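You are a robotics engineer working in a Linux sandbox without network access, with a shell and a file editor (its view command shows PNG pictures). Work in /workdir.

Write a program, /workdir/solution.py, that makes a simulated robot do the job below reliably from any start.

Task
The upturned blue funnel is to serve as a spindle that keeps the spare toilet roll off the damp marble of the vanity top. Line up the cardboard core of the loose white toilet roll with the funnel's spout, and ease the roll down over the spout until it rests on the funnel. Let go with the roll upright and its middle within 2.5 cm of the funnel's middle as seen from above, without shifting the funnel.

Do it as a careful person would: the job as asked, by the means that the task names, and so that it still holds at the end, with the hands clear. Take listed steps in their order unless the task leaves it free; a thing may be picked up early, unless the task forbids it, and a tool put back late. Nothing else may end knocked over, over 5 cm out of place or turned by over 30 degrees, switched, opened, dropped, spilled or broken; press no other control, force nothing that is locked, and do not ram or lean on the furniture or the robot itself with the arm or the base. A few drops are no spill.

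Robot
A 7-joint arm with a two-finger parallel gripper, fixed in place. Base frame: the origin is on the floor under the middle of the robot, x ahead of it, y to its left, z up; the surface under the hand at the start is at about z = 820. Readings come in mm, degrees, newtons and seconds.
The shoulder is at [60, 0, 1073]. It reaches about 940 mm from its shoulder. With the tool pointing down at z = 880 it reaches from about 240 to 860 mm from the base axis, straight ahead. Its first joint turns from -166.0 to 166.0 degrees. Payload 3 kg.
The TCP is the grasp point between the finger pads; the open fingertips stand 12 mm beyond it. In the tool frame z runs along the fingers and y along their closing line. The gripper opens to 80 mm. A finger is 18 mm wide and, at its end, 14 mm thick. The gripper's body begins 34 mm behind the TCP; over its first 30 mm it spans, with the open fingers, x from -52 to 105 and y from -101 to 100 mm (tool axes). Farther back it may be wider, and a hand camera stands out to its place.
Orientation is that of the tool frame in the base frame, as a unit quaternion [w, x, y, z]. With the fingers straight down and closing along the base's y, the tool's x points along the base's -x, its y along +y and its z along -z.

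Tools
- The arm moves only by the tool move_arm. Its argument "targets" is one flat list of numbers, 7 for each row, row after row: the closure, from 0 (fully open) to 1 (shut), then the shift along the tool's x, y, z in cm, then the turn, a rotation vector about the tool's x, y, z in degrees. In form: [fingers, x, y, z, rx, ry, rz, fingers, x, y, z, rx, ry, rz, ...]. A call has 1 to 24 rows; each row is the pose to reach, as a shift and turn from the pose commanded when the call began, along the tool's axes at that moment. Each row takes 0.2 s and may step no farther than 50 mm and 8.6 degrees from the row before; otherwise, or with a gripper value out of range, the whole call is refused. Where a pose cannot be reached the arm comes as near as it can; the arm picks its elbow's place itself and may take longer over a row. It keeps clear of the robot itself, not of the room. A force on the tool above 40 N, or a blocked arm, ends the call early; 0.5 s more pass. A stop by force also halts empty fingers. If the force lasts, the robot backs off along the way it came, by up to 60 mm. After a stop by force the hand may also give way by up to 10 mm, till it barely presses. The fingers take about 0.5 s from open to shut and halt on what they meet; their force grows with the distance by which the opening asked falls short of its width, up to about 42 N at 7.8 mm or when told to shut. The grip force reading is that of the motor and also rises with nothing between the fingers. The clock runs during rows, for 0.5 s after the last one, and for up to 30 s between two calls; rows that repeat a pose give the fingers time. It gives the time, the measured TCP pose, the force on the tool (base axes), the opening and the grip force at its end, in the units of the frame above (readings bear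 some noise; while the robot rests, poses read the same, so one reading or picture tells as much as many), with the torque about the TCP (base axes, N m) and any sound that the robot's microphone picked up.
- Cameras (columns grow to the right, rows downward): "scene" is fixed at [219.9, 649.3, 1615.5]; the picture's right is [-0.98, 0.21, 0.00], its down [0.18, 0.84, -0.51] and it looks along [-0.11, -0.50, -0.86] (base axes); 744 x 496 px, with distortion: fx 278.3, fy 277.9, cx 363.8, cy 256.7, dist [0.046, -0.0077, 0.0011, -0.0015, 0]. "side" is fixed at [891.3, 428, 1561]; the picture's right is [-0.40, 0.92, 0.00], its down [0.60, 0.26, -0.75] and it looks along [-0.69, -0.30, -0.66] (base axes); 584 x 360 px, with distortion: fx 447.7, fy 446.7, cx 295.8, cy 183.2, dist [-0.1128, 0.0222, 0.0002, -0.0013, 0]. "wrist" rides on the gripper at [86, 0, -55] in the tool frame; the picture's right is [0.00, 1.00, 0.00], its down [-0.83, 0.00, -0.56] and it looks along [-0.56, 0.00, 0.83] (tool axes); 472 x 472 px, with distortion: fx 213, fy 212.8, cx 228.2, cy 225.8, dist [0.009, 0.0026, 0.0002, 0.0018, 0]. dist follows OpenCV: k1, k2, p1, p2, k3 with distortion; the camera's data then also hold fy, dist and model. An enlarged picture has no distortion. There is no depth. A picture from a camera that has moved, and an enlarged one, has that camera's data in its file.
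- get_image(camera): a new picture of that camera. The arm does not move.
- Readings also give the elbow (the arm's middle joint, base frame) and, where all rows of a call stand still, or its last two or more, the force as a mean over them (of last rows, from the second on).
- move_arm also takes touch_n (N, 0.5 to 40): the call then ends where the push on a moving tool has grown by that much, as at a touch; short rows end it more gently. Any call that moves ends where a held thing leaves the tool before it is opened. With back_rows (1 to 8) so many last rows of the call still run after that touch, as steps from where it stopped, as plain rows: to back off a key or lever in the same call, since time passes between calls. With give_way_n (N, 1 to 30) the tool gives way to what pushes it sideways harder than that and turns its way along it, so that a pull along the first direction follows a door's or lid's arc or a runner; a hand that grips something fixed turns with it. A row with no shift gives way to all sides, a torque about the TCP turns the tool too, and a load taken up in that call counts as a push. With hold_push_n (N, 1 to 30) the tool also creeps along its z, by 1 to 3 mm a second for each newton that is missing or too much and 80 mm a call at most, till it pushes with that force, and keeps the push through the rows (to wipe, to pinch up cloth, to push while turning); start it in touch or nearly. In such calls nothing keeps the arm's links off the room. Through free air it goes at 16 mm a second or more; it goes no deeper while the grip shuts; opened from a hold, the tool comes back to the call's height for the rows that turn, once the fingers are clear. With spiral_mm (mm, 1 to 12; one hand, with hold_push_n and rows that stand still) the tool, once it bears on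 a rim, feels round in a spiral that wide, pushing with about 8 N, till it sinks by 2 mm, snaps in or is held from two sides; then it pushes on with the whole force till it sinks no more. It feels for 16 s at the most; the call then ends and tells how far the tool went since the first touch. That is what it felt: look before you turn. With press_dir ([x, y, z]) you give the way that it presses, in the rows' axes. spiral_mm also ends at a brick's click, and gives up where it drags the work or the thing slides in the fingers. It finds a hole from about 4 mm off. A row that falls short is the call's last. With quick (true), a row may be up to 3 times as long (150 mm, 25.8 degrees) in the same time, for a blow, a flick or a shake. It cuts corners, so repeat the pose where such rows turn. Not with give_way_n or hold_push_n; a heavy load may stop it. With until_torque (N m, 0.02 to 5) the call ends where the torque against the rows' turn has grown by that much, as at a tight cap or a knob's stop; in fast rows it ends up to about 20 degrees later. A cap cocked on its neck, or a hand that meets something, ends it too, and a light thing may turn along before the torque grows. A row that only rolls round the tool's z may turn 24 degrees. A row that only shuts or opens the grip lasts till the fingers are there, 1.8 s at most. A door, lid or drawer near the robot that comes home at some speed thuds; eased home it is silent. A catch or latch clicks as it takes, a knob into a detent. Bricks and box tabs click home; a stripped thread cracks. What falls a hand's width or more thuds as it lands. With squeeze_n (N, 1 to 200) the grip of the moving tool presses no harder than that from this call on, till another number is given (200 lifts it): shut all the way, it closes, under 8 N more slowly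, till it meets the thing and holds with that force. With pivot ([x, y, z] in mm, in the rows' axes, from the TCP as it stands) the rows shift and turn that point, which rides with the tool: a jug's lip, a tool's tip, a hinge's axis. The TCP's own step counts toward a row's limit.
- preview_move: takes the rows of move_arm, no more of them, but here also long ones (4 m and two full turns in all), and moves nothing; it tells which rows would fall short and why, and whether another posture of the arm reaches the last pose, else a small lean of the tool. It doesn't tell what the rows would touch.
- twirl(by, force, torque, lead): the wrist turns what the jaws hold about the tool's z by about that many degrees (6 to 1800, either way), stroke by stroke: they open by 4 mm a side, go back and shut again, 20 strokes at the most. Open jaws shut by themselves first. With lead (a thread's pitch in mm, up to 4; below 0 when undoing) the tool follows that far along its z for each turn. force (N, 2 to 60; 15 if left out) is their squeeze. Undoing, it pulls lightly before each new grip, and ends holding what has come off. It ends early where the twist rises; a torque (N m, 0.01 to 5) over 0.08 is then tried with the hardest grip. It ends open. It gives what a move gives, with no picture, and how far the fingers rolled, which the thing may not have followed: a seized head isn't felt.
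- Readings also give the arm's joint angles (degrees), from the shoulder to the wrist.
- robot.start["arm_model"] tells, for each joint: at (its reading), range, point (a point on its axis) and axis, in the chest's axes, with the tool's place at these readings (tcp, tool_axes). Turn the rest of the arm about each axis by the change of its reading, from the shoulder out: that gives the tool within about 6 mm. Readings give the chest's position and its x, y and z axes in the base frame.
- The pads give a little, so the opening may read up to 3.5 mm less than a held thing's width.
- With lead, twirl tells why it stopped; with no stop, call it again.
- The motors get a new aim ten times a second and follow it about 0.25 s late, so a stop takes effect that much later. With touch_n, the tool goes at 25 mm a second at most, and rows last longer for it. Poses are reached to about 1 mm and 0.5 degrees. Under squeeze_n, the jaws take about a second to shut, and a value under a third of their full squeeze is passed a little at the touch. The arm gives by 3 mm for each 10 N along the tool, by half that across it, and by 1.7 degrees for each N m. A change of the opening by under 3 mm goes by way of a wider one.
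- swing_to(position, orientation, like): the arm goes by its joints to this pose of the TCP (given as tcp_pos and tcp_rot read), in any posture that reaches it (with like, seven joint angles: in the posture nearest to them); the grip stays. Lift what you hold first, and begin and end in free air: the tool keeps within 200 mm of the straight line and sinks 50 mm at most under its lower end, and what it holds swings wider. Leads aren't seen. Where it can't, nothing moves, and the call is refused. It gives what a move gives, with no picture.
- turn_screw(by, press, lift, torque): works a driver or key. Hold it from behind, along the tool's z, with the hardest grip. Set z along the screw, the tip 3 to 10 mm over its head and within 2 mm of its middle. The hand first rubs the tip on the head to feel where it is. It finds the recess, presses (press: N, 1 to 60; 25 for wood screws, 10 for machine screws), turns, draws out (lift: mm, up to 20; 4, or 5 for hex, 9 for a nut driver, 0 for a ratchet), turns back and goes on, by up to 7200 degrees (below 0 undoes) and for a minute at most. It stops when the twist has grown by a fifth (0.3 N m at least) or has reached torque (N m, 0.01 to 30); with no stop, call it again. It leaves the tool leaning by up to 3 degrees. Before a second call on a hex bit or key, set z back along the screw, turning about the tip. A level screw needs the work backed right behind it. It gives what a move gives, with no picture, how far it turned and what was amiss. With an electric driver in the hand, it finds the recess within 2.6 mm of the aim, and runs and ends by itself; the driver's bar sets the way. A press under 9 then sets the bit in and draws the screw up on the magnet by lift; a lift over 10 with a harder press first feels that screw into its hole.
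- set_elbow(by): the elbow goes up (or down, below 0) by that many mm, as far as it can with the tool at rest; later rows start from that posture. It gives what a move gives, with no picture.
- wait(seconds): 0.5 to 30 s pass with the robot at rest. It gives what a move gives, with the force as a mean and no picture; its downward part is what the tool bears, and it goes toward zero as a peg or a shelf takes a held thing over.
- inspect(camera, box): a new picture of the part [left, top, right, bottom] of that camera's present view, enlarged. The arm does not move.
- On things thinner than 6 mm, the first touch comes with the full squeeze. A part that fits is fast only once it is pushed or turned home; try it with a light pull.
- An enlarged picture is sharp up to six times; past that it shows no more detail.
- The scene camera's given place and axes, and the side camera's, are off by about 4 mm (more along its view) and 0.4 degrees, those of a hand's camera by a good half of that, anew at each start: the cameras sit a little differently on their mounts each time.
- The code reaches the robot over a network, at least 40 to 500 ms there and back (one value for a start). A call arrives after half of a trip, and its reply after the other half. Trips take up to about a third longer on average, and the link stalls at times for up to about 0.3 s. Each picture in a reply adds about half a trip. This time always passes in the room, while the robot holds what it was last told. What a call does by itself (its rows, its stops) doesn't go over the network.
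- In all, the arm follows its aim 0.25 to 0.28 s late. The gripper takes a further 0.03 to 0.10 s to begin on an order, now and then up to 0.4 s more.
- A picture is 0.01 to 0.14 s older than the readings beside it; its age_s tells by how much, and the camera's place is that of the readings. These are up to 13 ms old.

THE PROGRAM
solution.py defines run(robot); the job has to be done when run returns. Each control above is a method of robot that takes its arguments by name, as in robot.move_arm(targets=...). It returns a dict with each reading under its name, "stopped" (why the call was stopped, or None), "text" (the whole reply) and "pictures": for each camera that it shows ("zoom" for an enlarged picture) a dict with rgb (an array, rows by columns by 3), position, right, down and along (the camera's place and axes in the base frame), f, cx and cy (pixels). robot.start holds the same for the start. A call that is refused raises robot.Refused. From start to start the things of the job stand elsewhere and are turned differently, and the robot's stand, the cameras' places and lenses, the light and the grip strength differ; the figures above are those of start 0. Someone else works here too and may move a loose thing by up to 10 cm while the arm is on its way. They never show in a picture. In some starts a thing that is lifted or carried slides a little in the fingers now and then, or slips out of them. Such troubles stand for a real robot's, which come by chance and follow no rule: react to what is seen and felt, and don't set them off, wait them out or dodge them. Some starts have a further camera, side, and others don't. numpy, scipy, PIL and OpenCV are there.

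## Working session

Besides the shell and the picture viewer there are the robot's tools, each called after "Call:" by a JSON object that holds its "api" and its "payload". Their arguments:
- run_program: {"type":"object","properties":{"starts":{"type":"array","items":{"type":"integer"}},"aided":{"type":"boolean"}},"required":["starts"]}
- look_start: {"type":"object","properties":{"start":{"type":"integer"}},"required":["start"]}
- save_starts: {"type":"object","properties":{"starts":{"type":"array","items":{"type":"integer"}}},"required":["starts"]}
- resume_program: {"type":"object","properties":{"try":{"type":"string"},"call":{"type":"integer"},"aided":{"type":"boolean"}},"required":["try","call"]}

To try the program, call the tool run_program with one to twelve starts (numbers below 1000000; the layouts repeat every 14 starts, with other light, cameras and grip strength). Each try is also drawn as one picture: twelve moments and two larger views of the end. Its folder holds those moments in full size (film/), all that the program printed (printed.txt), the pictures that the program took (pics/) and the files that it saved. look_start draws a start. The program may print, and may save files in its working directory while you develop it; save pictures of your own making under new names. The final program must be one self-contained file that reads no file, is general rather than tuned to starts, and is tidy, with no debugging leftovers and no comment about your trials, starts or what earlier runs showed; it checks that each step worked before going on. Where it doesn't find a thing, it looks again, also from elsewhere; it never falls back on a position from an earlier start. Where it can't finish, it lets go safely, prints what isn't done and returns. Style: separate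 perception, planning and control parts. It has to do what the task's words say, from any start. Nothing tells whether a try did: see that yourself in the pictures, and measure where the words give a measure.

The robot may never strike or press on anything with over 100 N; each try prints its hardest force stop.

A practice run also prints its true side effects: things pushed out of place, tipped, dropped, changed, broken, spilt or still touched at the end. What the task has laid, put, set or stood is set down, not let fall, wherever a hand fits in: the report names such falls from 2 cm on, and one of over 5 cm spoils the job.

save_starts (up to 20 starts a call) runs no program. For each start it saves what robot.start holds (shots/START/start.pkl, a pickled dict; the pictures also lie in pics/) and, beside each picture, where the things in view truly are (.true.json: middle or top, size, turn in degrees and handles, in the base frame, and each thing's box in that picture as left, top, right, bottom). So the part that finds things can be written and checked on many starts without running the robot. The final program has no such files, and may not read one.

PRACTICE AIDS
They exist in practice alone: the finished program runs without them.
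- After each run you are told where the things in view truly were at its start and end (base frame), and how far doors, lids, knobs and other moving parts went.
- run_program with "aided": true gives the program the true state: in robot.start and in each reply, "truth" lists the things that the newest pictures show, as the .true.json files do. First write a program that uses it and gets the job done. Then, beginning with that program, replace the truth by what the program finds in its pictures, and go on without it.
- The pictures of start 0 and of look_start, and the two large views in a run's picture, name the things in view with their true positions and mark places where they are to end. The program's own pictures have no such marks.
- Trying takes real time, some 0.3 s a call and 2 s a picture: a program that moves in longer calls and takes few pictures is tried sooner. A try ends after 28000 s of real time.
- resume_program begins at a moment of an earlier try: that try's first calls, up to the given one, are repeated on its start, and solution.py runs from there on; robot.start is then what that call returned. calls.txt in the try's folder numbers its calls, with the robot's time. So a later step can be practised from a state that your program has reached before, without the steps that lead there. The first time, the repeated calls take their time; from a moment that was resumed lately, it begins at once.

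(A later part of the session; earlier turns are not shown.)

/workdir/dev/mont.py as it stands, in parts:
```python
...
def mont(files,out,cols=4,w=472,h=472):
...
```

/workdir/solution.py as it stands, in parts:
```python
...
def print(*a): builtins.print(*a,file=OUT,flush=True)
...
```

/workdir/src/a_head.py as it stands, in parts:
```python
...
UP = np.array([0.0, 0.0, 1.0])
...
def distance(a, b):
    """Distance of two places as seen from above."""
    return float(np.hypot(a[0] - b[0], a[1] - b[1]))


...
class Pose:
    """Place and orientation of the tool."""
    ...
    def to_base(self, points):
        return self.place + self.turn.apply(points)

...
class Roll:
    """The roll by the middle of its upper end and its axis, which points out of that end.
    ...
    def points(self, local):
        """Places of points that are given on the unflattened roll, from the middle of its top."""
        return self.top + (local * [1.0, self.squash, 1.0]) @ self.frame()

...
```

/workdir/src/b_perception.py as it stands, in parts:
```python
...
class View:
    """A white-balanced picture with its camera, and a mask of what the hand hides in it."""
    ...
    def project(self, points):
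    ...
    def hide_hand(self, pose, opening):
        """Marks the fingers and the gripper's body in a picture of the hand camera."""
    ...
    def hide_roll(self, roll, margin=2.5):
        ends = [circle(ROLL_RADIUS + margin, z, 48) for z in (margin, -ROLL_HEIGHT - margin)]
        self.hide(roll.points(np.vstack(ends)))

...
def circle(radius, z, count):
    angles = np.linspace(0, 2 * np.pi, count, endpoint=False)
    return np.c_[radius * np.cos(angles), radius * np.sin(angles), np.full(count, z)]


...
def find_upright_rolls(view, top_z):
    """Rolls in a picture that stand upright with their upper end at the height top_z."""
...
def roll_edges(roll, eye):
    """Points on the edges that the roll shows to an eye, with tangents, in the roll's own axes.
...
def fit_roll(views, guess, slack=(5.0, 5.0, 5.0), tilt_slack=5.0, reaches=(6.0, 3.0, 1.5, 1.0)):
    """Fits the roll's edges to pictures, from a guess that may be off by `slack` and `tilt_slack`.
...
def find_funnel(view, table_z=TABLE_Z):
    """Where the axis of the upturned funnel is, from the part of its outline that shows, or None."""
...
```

```bash
cd /workdir && cat dev/explore3.py && cat dev/t_start.py && cat dev/mont.py && ls runs runs/008_start1
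```

```text
import numpy as np, pickle
from scipy.spatial.transform import Rotation as Rot
def rot_of(r):
    w,x,y,z=r['tcp_rot']; return Rot.from_quat([x,y,z,w])
DOWN=Rot.from_quat([0,1,0,0])
class Arm:
    def __init__(s,robot):
        s.robot=robot; s.r=robot.start; s.c=0.; s.p=np.array(s.r['tcp_pos']); s.R=rot_of(s.r)
    def go(s,p,R,c=None,step=40,hold=0,**kw):
        if c is not None: s.c=c
        p0=s.p; R0=s.R
        d=R0.inv().apply(np.array(p)-p0); v=(R0.inv()*R).as_rotvec(degrees=True)
        n=int(max(1,np.ceil(np.linalg.norm(d)/step),np.ceil(np.linalg.norm(v)/7.5)))
        rows=[]
        for i in list(range(1,n+1))+[n]*hold: rows+= [s.c,*(d*i/n/10),*(v*i/n)]
        s.r=s.robot.move_arm(targets=[float(x) for x in rows],**kw)
        s.p=np.array(p,float); s.R=R
        if s.r['stopped']: s.p=np.array(s.r['tcp_pos']); s.R=rot_of(s.r)
        print('go',np.round(p,1),'->',s.r['time'],s.r['tcp_pos'],s.r['tcp_rot'],s.r['stopped'],s.r['force'],s.r['ft_torque'],s.r['width'],s.r['gripper_force'])
        return s.r
def run(robot):
    a=Arm(robot); log=[]
    def truth():
        r=robot.get_image(camera='wrist'); log.append(r)
        t={x['name']:x for x in r['truth']}
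        for n in ('toilet roll','funnel'):
            if n in t and n=='toilet roll' and a.c==1: print('    inhand',np.round(rot_of(a.r).inv().apply(np.array(t[n]['centre'])-a.r['tcp_pos']),1).tolist(),'tilt',t[n]['tilt'],'')
            if n in t: print('    ',n,t[n]['centre'],t[n]['yaw'],t[n]['tilt'],t[n].get('foot_top_z')); T[n]=t[n]
    T={x['name']:x for x in robot.start['truth']}
    def fun():
        f=T['funnel']; y=np.radians(f['yaw']); return np.array(f['centre'][:2])-10*np.array([np.cos(y),np.sin(y)])
    def rol(): return np.array(T['toilet roll']['centre'][:2])

    def frame(p):
        b=np.degrees(np.arctan2(p[1],p[0]-60)); Rz=Rot.from_euler('z',b+60,degrees=True)
        return Rz*DOWN, Rz.apply([0,1,0])[:2]
    R,u=frame(rol())
    a.go([*(rol()+60*u),1050],R,c=0.3); truth()
    for k in range(4):
        p=rol()
        a.go([*(p+38*u),960],R,c=0.3,hold=2); truth()
        if np.linalg.norm(rol()-p)<2: break
    a.go([*(rol()+38*u),906],R,step=10,touch_n=5)
    a.go(a.p,R,c=1,hold=3,squeeze_n=8); truth()
    if a.r['width']<20: return
    for dz in (15,30,50,50):
        a.go(a.p+[0,0,dz],R,step=15,hold=2); truth()
    R,u=frame(fun()); 
    a.go([*((fun()+36*u+a.p[:2])/2),1051],R,step=20,hold=2); truth()
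    for k in range(4):
        p=fun()
        a.go([*(p+36*u),1051],R,step=20,hold=2); truth()
        if np.linalg.norm(fun()-p)<2: break
    if a.r['width']>20:
        xy=fun()+38*a.r['width']/36*u
        a.go([*xy,1010],R,step=8,hold=2); truth()
        a.go([*xy,974],R,step=8,hold=2); truth()
        a.go([*xy,954],R,step=1,touch_n=1.5); truth()
        a.go(a.p,R,c=0.35,hold=4); truth()
        a.go(a.p+[0,0,60],R,step=10); truth()
    pickle.dump(log,open('log.pkl','wb'))
import sys,json,pickle,glob,time
exec(open('src/a_head.py').read()+open('src/b_perception.py').read())
def pose_of(r):
    w,x,y,z=r['tcp_rot']; return Pose(np.array(r['tcp_pos'],float),Rotation.from_quat([x,y,z,w]))
er={};ef={}
for s in sorted(int(d.split('/')[1]) for d in glob.glob('shots/*')):
    d=pickle.load(open(f'shots/{s}/start.pkl','rb')); T={}
    for f in glob.glob(f'shots/{s}/pics/*.true.json'):
        for t in json.load(open(f))['things']: T[t['name']]=t
    R=np.array(T['toilet roll']['centre']); f=T['funnel']; y=np.radians(f['yaw']); F=np.array(f['centre'][:2])-10*np.array([np.cos(y),np.sin(y)])
    assert T['toilet roll']['foot_top_z']==[820,918] and f['foot_top_z']==[820,945]
    out=[];t0=time.time()
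    for c,p in d['pictures'].items():
        v=View(p)
        if c=='wrist': v.hide_hand(pose_of(d),d['width'])
        rs=find_upright_rolls(v,918); fu=find_funnel(v)
        out.append(f"{c[:2]} R{[round(distance(r.top,R)) for r in rs]} F{None if fu is None else round(distance(fu,F))}")
    print(s,' | '.join(out),round(time.time()-t0,1))
import sys,cv2,numpy as np,glob,os
def mont(files,out,cols=4,w=472,h=472):
    ims=[]
    for f in files:
        im=cv2.imread(f) if isinstance(f,str) else f
        s=min(w/im.shape[1],h/im.shape[0]); im=cv2.resize(im,None,fx=s,fy=s,interpolation=cv2.INTER_AREA if s<1 else cv2.INTER_CUBIC)
        c=np.zeros((h,w,3),np.uint8); c[:im.shape[0],:im.shape[1]]=im[:h,:w]
        if isinstance(f,str): cv2.putText(c,os.path.basename(f)[:-4],(5,18),0,0.55,(0,0,255),2)
        ims.append(c)
    while len(ims)%cols: ims.append(np.zeros((h,w,3),np.uint8))
    cv2.imwrite(out,np.vstack([np.hstack(ims[i:i+cols]) for i in range(0,len(ims),cols)]))
if __name__=='__main__':
    mont(sys.argv[3:],sys.argv[1],int(sys.argv[2]))
runs:
002_start0
003_start0
004_start0
005_start0
006_start0
007_start0
008_start1
008_start10
008_start11
008_start12
008_start2
008_start3
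008_start4
008_start5
008_start6
008_start7
008_start8
008_start9
009_start1
009_start10
009_start11
009_start12
009_start2
009_start3
009_start4
009_start5
009_start6
009_start7
009_start8
009_start9

runs/008_start1:
calls.txt
film
film.png
log.pkl
pics
printed.txt
solution.py
```

View /workdir/start0/pics/000_side.png

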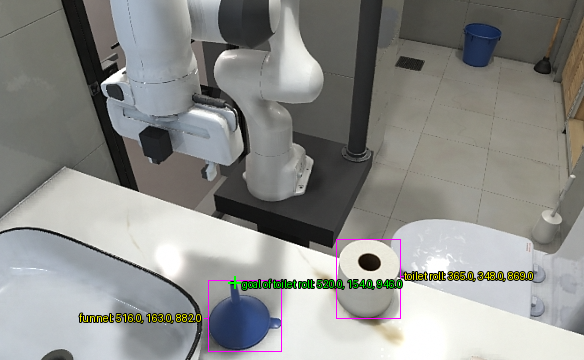

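```bash
cd /workdir && cat runs/008_start1/printed.txt | cut -c1-220 | head -70; ls runs/008_start1/pics
```

```text
go [ 463.9  492.5 1050. ] -> 4.6 [464.8, 494.5, 1048.2] [-0.001, 0.808, -0.589, 0.001] None [-0.4, -0.1, -0.5] [0.05, -0.01, 0.02] 55.9 0.1
     toilet roll [521.0, 511.0, 869.0] 162.0 0 [820.0, 918.0]
     funnel [484.0, 111.0, 882.0] -53.0 0 [820.0, 945.0]
go [484.8 499.3 960. ] -> 7.0 [484.8, 499.7, 960.5] [-0.001, 0.808, -0.589, 0.001] None [-0.4, 1.2, -0.4] [-0.03, 0.02, 0.0] 55.9 0.0
     toilet roll [521.0, 511.0, 869.0] 162.0 0 [820.0, 918.0]
     funnel [484.0, 111.0, 882.0] -53.0 0 [820.0, 945.0]
go [484.8 499.3 906. ] -> 9.8 [485.7, 499.3, 907.1] [-0.001, 0.808, -0.589, 0.001] None [-0.2, -0.2, 0.1] [0.02, 0.01, 0.03] 55.9 0.0
go [484.8 499.3 906. ] -> 13.5 [485.6, 499.2, 906.9] [-0.001, 0.808, -0.589, 0.0] None [-0.5, -0.5, 0.0] [-0.02, 0.03, 0.01] 34.2 5.6
    inhand [-0.4, -37.3, 38.0] tilt 0 
     toilet roll [521.0, 511.0, 869.0] 162.0 0 [820.0, 918.0]
     funnel [484.0, 111.0, 882.0] -53.0 0 [820.0, 945.0]
go [484.8 499.3 921. ] -> 14.7 [485.9, 498.9, 921.6] [-0.001, 0.808, -0.589, 0.0] None [-0.3, -0.5, -1.2] [-0.03, 0.04, -0.04] 34.1 4.7
    inhand [0.5, -37.7, 38.7] tilt 0 
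     toilet roll [522.0, 510.0, 883.0] 162.0 0 [834.0, 932.0]
     funnel [484.0, 111.0, 882.0] -53.0 0 [820.0, 945.0]
go [484.8 499.3 951. ] -> 16.2 [486.3, 498.4, 952.1] [-0.001, 0.808, -0.589, 0.0] None [-0.1, 0.0, -0.8] [0.02, 0.06, -0.01] 34.1 4.6
    inhand [-0.1, -37.5, 38.2] tilt 0 
     toilet roll [522.0, 510.0, 914.0] 162.0 0 [865.0, 963.0]
     funnel [484.0, 111.0, 882.0] -53.0 0 [820.0, 945.0]
go [ 484.8  499.3 1001. ] -> 18.0 [485.7, 498.8, 1001.5] [-0.001, 0.808, -0.589, 0.0] None [-0.4, 0.3, -1.3] [0.01, 0.06, -0.01] 34.1 4.6
    inhand [0.2, -37.0, 38.6] tilt 0 
     toilet roll [521.0, 510.0, 963.0] 162.0 0 [914.0, 1012.0]
     funnel [484.0, 111.0, 882.0] -53.0 0 [820.0, 945.0]
go [ 484.8  499.3 1051. ] -> 19.9 [484.4, 498.4, 1051.2] [-0.001, 0.808, -0.589, 0.0] None [-0.9, -0.4, -1.0] [-0.02, 0.02, 0.01] 34.1 5.4
    inhand [-0.1, -37.4, 38.3] tilt 0 
     toilet roll [520.0, 510.0, 1013.0] 162.0 0 [964.0, 1062.0]
     funnel [484.0, 111.0, 882.0] -53.0 0 [820.0, 945.0]
go [ 464.   313.5 1051. ] -> 23.0 [464.8, 311.9, 1051.4] [-0.002, -0.615, 0.789, -0.001] None [-0.2, -0.3, -1.6] [0.04, 0.05, 0.02] 34.1 5.5
    inhand [-0.4, -37.3, 38.4] tilt 0 
     toilet roll [501.0, 303.0, 1013.0] 130.0 0 [964.0, 1063.0]
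     funnel [484.0, 111.0, 882.0] -53.0 0 [820.0, 945.0]
go [ 443.1  127.8 1051. ] -> 26.0 [442.3, 128.6, 1050.7] [-0.002, -0.615, 0.789, -0.001] None [0.6, 0.6, -1.8] [0.03, 0.07, 0.0] 34.1 5.1
    inhand [0.4, -37.0, 38.7] tilt 0 
     toilet roll [478.0, 119.0, 1012.0] 130.0 0 [963.0, 1062.0]
     funnel [484.0, 111.0, 882.0] -53.0 0 [820.0, 945.0]
go [ 443.1  127.8 1010. ] -> 28.3 [443.1, 127.6, 1009.7] [-0.002, -0.615, 0.789, -0.001] None [0.2, -0.3, -1.4] [-0.02, 0.04, 0.0] 34.1 5.0
    inhand [0.4, -37.2, 38.7] tilt 0 
     toilet roll [479.0, 118.0, 971.0] 130.0 0 [922.0, 1021.0]
     funnel [484.0, 111.0, 882.0] -53.0 0 [820.0, 945.0]
go [443.1 127.8 974. ] -> 30.3 [443.0, 128.1, 974.3] [-0.002, -0.615, 0.789, -0.001] None [0.3, -0.3, -0.7] [0.01, 0.02, 0.0] 34.1 4.4
    inhand [-0.1, -37.2, 38.3] tilt 0 
     toilet roll [479.0, 119.0, 936.0] 130.0 0 [886.0, 985.0]
     funnel [484.0, 111.0, 882.0] -53.0 0 [820.0, 945.0]
go [443.1 127.8 954. ] -> 33.2 [443.4, 128.0, 965.7] [-0.002, -0.615, 0.789, -0.001] stopped in row 11: the force on the tool changed by as much as was asked; the commanded pose now lies on the row's line, as far along a
    inhand [-0.4, -37.7, 38.7] tilt 0 
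     toilet roll [480.0, 119.0, 927.0] 130.0 0 [878.0, 977.0]
     funnel [483.0, 112.0, 882.0] -52.0 0 [820.0, 945.0]
go [443.4 128.  965.7] -> 34.8 [443.4, 127.9, 965.7] [0.003, -0.615, 0.789, 0.001] None [0.5, -0.2, 0.7] [-0.03, 0.01, 0.02] 51.8 0.1
     toilet roll [479.0, 119.0, 925.0] 129.0 2 [873.0, 977.0]
     funnel [483.0, 112.0, 882.0] -52.0 0 [820.0, 945.0]
go [ 443.4  128.  1025.7] -> 36.7 [443.6, 126.6, 1025.1] [0.003, -0.615, 0.789, 0.001] None [0.7, -0.8, 0.4] [0.01, 0.0, -0.01] 51.8 0.0
     toilet roll [479.0, 119.0, 925.0] 129.0 2 [873.0, 977.0]
     funnel [483.0, 112.0, 882.0] -52.0 0 [820.0, 945.0]
000_scene.json
000_scene.png
000_side.json
000_side.png
000_wrist.json
000_wrist.png
002_wrist.json
002_wrist.png
005_wrist.json
005_wrist.png
009_wrist.json
009_wrist.png
011_wrist.json
011_wrist.png
013_wrist.json
013_wrist.png
015_wrist.json
015_wrist.png
018_wrist.json
018_wrist.png
020_wrist.json
020_wrist.png
023_wrist.json
023_wrist.png
025_wrist.json
025_wrist.png
027_wrist.json
027_wrist.png
030_wrist.json
030_wrist.png
032_wrist.json
032_wrist.png
034_wrist.json
034_wrist.png
```

View /workdir/runs/008_start1/film.png

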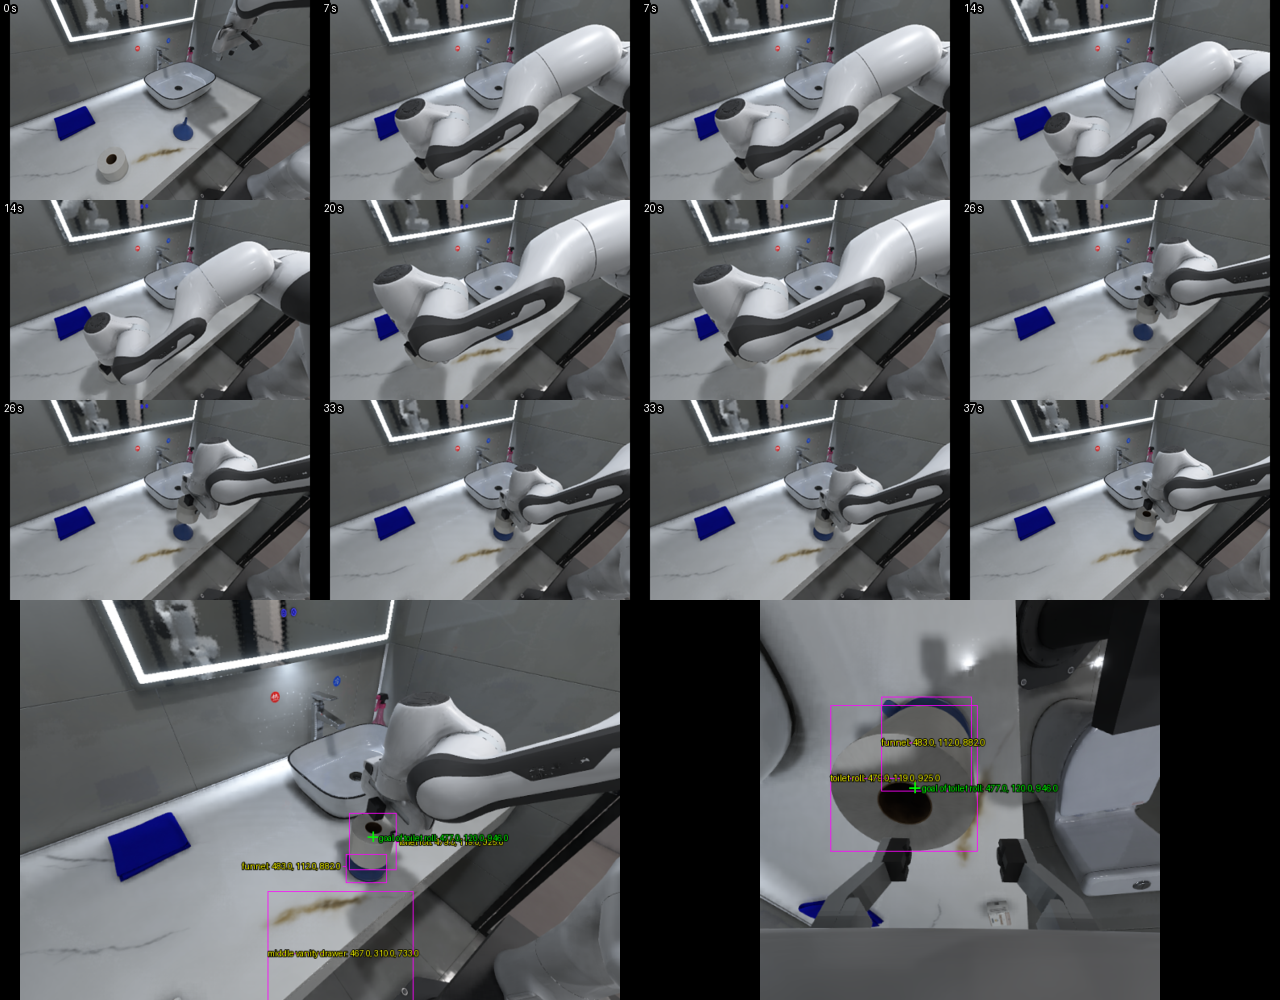

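```bash
cd /workdir && cat > dev/logs.py <<'EOF'
import pickle,re,ast,numpy as np
def load(run):
    log=pickle.load(open(f'{run}/log.pkl','rb'))
    calls=open(f'{run}/calls.txt').read()
    lines=open(f'{run}/printed.txt').read().split('\n')
    poses=[];last=None;fresh=False
    for l in lines:
        if l.startswith('go '):
            m=re.search(r'-> ([\d.]+) (\[.*?\]) (\[.*?\]) .* ([-\d.]+) ([-\d.]+)$',l)
            last=dict(time=float(m[1]),tcp_pos=ast.literal_eval(m[2]),tcp_rot=ast.literal_eval(m[3]),width=float(m[4]));fresh=True
        elif fresh and l.startswith('    '):
            poses.append(last);fresh=False
    return list(zip(poses,log)) if len(poses)==len(log) else None
EOF
cat > dev/t_fit.py <<'EOF'
import sys,glob,time
sys.path.insert(0,'dev')
from logs import load
from mont import mont
exec(open('src/a_head.py').read()+open('src/b_perception.py').read())
def pose_of(r):
    w,x,y,z=r['tcp_rot']; return Pose(np.array(r['tcp_pos'],float),Rotation.from_quat([x,y,z,w]))
np.set_printoptions(precision=1,suppress=True)
def overlay(p,v,roll,fu):
    im=cv2.resize(np.ascontiguousarray(p['rgb'][...,::-1]),None,fx=2,fy=2)
    h=cv2.resize(v.hidden,None,fx=2,fy=2)
    cv2.drawContours(im,cv2.findContours(h,cv2.RETR_LIST,cv2.CHAIN_APPROX_NONE)[0],-1,(0,255,255),1)
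    if roll is not None:
        l,_,_=roll_edges(roll,v.origin)
        for q in v.project(roll.points(l)): cv2.circle(im,tuple(np.rint(q*2+.5).astype(int)),1,(0,0,255),-1)
    if fu is not None:
        for q in v.project(fu+circle(57.3,0,60)): cv2.circle(im,tuple(np.rint(q*2+.5).astype(int)),1,(0,255,0),-1)
    return im
for run in sys.argv[1:]:
    L=load(run)
    if L is None: print(run,'mismatch'); continue
    print(run); ims=[]
    for i,(r,g) in enumerate(L):
        T={t['name']:t for t in g['truth']}; p=g['pictures']['wrist']; v=View(p); P=pose_of(r); v.hide_hand(P,r['width'])
        s=f"{i} z{P.place[2]:.0f} w{r['width']}"; roll=None;fu=None
        if 'toilet roll' in T:
            c=np.array(T['toilet roll']['centre']);t0=time.time()
            if 20<r['width']<40:
                sq=r['width']/36
                guess=Roll(P.to_base([0,-38*sq,-12]),UP,P.turn.apply([0,1,0]),sq)
                roll,a,b=fit_roll([v],guess)
                u=P.turn.apply([0,1,0]); c=c+u*((P.place-c)@u)*(1-sq)
            else:
                f=find_upright_rolls(v,c[2]+49)
                if f: roll,a,b=fit_roll([v],f[0])
            if roll is not None:
                s+=f" d{P.turn.inv().apply(roll.middle-c)} tilt {roll.tilt:.1f}/{T['toilet roll']['tilt']} sq {roll.squash:.2f} sh {a:.2f} {b:.2f} t{time.time()-t0:.2f}"
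                v.hide_roll(roll)
            else: s+=' noroll'
        if 'funnel' in T:
            f=T['funnel']; y=np.radians(f['yaw']); F=np.array([*(np.array(f['centre'][:2])-10*np.array([np.cos(y),np.sin(y)])),820])
            fu=find_funnel(v); s+=f" F {None if fu is None else P.turn.inv().apply(fu-F)[:2]} at {distance(F,P.place):.0f}"
        print('  ',s); ims.append(overlay(p,v,roll,fu))
    mont([ims[k] for k in (1,2,-7,-5,-4,-1) if abs(k)<len(ims)],'dev/m.png',3,600,600)
EOF
python3 dev/t_fit.py runs/008_start{2,3,4,1}
```

```text
runs/008_start2
   0 z1049 w56.1 d[-7.3  1.   9. ] tilt 0.1/0 sq 1.00 sh 1.00 0.91 t0.18 F None at 490
   1 z960 w56.1 d[-7.   1.4  7.4] tilt 0.3/0 sq 1.00 sh 1.00 0.81 t0.16 F None at 495
   2 z906 w33.0 d[-2.3 -2.4 -1.4] tilt 2.0/0 sq 0.96 sh 0.19 0.64 t0.17 F None at 495
   3 z921 w32.5 d[-2.8 -1.6 -1.5] tilt 2.6/0 sq 0.94 sh 0.19 0.68 t0.26 F None at 495
   4 z950 w32.4 d[-5.1  0.1  2.3] tilt 1.7/0 sq 0.92 sh 0.19 0.80 t0.29 F None at 495
   5 z1000 w32.4 d[-3.9  0.1  0.8] tilt 2.6/0 sq 0.91 sh 0.12 0.72 t0.27 F None at 494
   6 z1051 w32.4 d[-4.9 -2.4  2.5] tilt 1.6/0 sq 0.96 sh 0.12 0.66 t0.29 F None at 495
   7 z1051 w32.4 d[-4.4 -0.7  2.1] tilt 1.8/0 sq 0.94 sh 0.12 0.58 t0.28 F None at 257
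   8 z1051 w31.8 d[-2.1 -1.3 -2.2] tilt 2.5/0 sq 0.92 sh 0.06 0.64 t0.27 F [-6.1  2.7] at 37
   9 z1009 w31.8 d[-3.7 -2.1  1.7] tilt 1.1/0 sq 0.95 sh 0.12 0.76 t0.26 F [-5.3  2.7] at 35
   10 z973 w31.8 d[-1.2 -1.  -3.3] tilt 2.1/0 sq 0.95 sh 0.06 0.62 t0.27 F [-5.3  3.2] at 33
   11 z969 w31.4 d[-1.3 -1.1 -4. ] tilt 2.1/0 sq 0.95 sh 0.00 0.73 t0.26 F [-5.3  2.8] at 33
   12 z969 w51.4 noroll F [-5.5  2.7] at 34
   13 z1029 w51.4 d[-7.5  1.9  7.7] tilt 3.0/3 sq 1.00 sh 1.00 0.99 t0.18 F [-6.   3.3] at 34
runs/008_start3
   0 z1051 w56.1 d[-2.4 -2.8  4. ] tilt 0.2/0 sq 1.00 sh 1.00 0.96 t0.29 F [-1.4 -1.5] at 159
   1 z960 w56.1 d[-2.9 -1.6  2.5] tilt 0.7/0 sq 1.00 sh 1.00 0.98 t0.16 F [-1.7 -1.7] at 160
   2 z960 w56.1 d[-2.9 -2.4  2.3] tilt 0.1/0 sq 1.00 sh 1.00 0.98 t0.16 F None at 139
   3 z906 w34.2 d[-2.9 -1.9  2.2] tilt 0.3/0 sq 0.95 sh 1.00 0.91 t0.14 F [-1.8 -1.9] at 139
   4 z921 w33.5 d[-2.8 -2.1  2.5] tilt 0.3/0 sq 0.93 sh 1.00 0.98 t0.14 F None at 140
   5 z950 w33.5 d[-3.4 -2.1  2. ] tilt 0.3/0 sq 0.93 sh 1.00 0.95 t0.14 F None at 139
   6 z1000 w33.5 d[-2.9 -2.5  2.7] tilt 0.3/0 sq 0.93 sh 1.00 0.99 t0.14 F [-1.1 -2.1] at 138
   7 z1051 w33.5 d[-3.1 -2.   2. ] tilt 0.2/0 sq 0.93 sh 1.00 1.00 t0.14 F [-0.8 -2.1] at 139
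   8 z1051 w33.5 d[-2.7 -2.5  2.1] tilt 0.2/0 sq 0.93 sh 1.00 0.93 t0.15 F [-1.2 -2.2] at 83
   9 z1051 w33.5 d[-2.8 -2.   2.4] tilt 0.3/0 sq 0.93 sh 1.00 0.98 t0.14 F [-1.7 -2.4] at 37
   10 z1010 w33.5 d[-3.3 -2.   1.7] tilt 0.3/0 sq 0.93 sh 1.00 1.00 t0.14 F [-2.  -2.5] at 36
   11 z974 w33.5 d[-2.8 -2.5  2.4] tilt 0.3/0 sq 0.93 sh 1.00 0.98 t0.19 F [-1.6 -2.3] at 35
   12 z964 w33.5 d[-2.8 -2.1  2.2] tilt 0.3/0 sq 0.93 sh 1.00 0.94 t0.15 F [-2.2 -1.8] at 34
   13 z964 w52.7 noroll F [-2.2 -1.9] at 34
   14 z1024 w52.7 d[-2.8 -1.9  2.3] tilt 2.5/3 sq 1.00 sh 1.00 0.98 t0.17 F [-2.2 -2.1] at 35
runs/008_start4
   0 z1050 w56.1 d[-5.2  0.8  4.6] tilt 0.2/0 sq 1.00 sh 1.00 0.95 t0.18 F None at 287
   1 z960 w56.1 d[-5.1  0.6  3.9] tilt 0.3/0 sq 1.00 sh 1.00 0.99 t0.17 F None at 280
   2 z958 w56.1 d[-4.7  1.1  3.7] tilt 0.4/0 sq 1.00 sh 1.00 0.94 t0.30 F None at 293
   3 z906 w33.8 d[-5.   0.2  3.5] tilt 0.9/0 sq 0.94 sh 0.94 0.73 t0.15 F None at 293
   4 z920 w33.3 d[-4.1 -0.3  3.3] tilt 1.2/0 sq 0.93 sh 0.81 0.73 t0.15 F None at 294
   5 z950 w33.6 d[-5.9  1.5  3.2] tilt 0.7/0 sq 0.91 sh 0.69 0.93 t0.15 F None at 294
   6 z1001 w33.2 d[-5.7  0.9  3.1] tilt 0.8/0 sq 0.91 sh 0.81 0.98 t0.14 F None at 294
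   7 z1050 w33.5 d[-5.3  0.3  3.6] tilt 0.5/0 sq 0.92 sh 0.81 0.97 t0.21 F None at 293
   8 z1051 w33.5 d[-4.9  1.6  2.3] tilt 1.0/0 sq 0.91 sh 0.81 0.91 t0.19 F [-3.7  1.5] at 155
   9 z1050 w33.5 d[-4.5  1.   3.4] tilt 0.2/0 sq 0.92 sh 0.81 0.86 t0.14 F [-4.3  1.1] at 37
   10 z1010 w33.5 d[-4.5  0.8  3.4] tilt 0.3/0 sq 0.92 sh 0.81 0.94 t0.13 F [-4.  1.] at 36
   11 z973 w33.5 d[-5.2  1.3  3.8] tilt 0.6/0 sq 0.92 sh 0.81 0.98 t0.14 F [-3.9  0.9] at 35
   12 z965 w33.3 d[-5.1  1.1  3.3] tilt 0.5/0 sq 0.91 sh 0.81 0.99 t0.14 F [-4.2  1.5] at 35
   13 z965 w52.1 noroll F None at 35
   14 z1025 w52.1 d[-5.2  1.4  3.9] tilt 2.8/3 sq 1.00 sh 1.00 0.99 t0.16 F [-4.5  1.5] at 35
runs/008_start1
   0 z1048 w55.9 d[-1.2  0.4  8.6] tilt 0.3/0 sq 1.00 sh 1.00 0.92 t0.15 F None at 376
   1 z960 w55.9 d[-0.9  0.8  6.5] tilt 0.3/0 sq 1.00 sh 1.00 0.93 t0.15 F None at 381
   2 z907 w34.2 d[-2.7  0.4  7. ] tilt 0.4/0 sq 0.95 sh 0.94 0.96 t0.14 F None at 380
   3 z922 w34.1 d[-1.8  2.1  5.3] tilt 0.7/0 sq 0.93 sh 0.94 0.87 t0.14 F None at 380
   4 z952 w34.1 d[0.2 3.4 1.4] tilt 1.1/0 sq 0.89 sh 0.17 0.82 t0.14 F None at 380
   5 z1002 w34.1 d[-2.5  0.6  6.2] tilt 0.4/0 sq 0.94 sh 0.94 0.83 t0.15 F None at 380
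   6 z1051 w34.1 d[-1.9  1.5  6.2] tilt 0.7/0 sq 0.93 sh 0.94 0.88 t0.13 F None at 379
   7 z1051 w34.1 d[0.3 3.  1.6] tilt 0.7/0 sq 0.90 sh 0.19 0.86 t0.14 F [-0.2  2.1] at 193
   8 z1051 w34.1 d[-0.   3.3  0.6] tilt 0.9/0 sq 0.89 sh 0.11 0.82 t0.14 F [-0.3  0.3] at 37
   9 z1010 w34.1 d[ 1.5  4.9 -3.3] tilt 1.7/0 sq 0.89 sh 0.05 0.82 t0.14 F [-0.1  0.2] at 36
   10 z974 w34.1 d[ 1.1  3.9 -0.8] tilt 1.3/0 sq 0.89 sh 0.05 0.78 t0.14 F [-0.3  0.4] at 36
   11 z966 w33.8 d[-0.8  1.4  5.1] tilt 0.9/0 sq 0.92 sh 1.00 0.81 t0.14 F [0.  0.2] at 34
   12 z966 w51.8 noroll F [-0.   0.2] at 34
   13 z1025 w51.8 d[-1.  -0.2  6.7] tilt 2.4/2 sq 1.00 sh 1.00 0.95 t0.17 F [0.1 0.5] at 34
```

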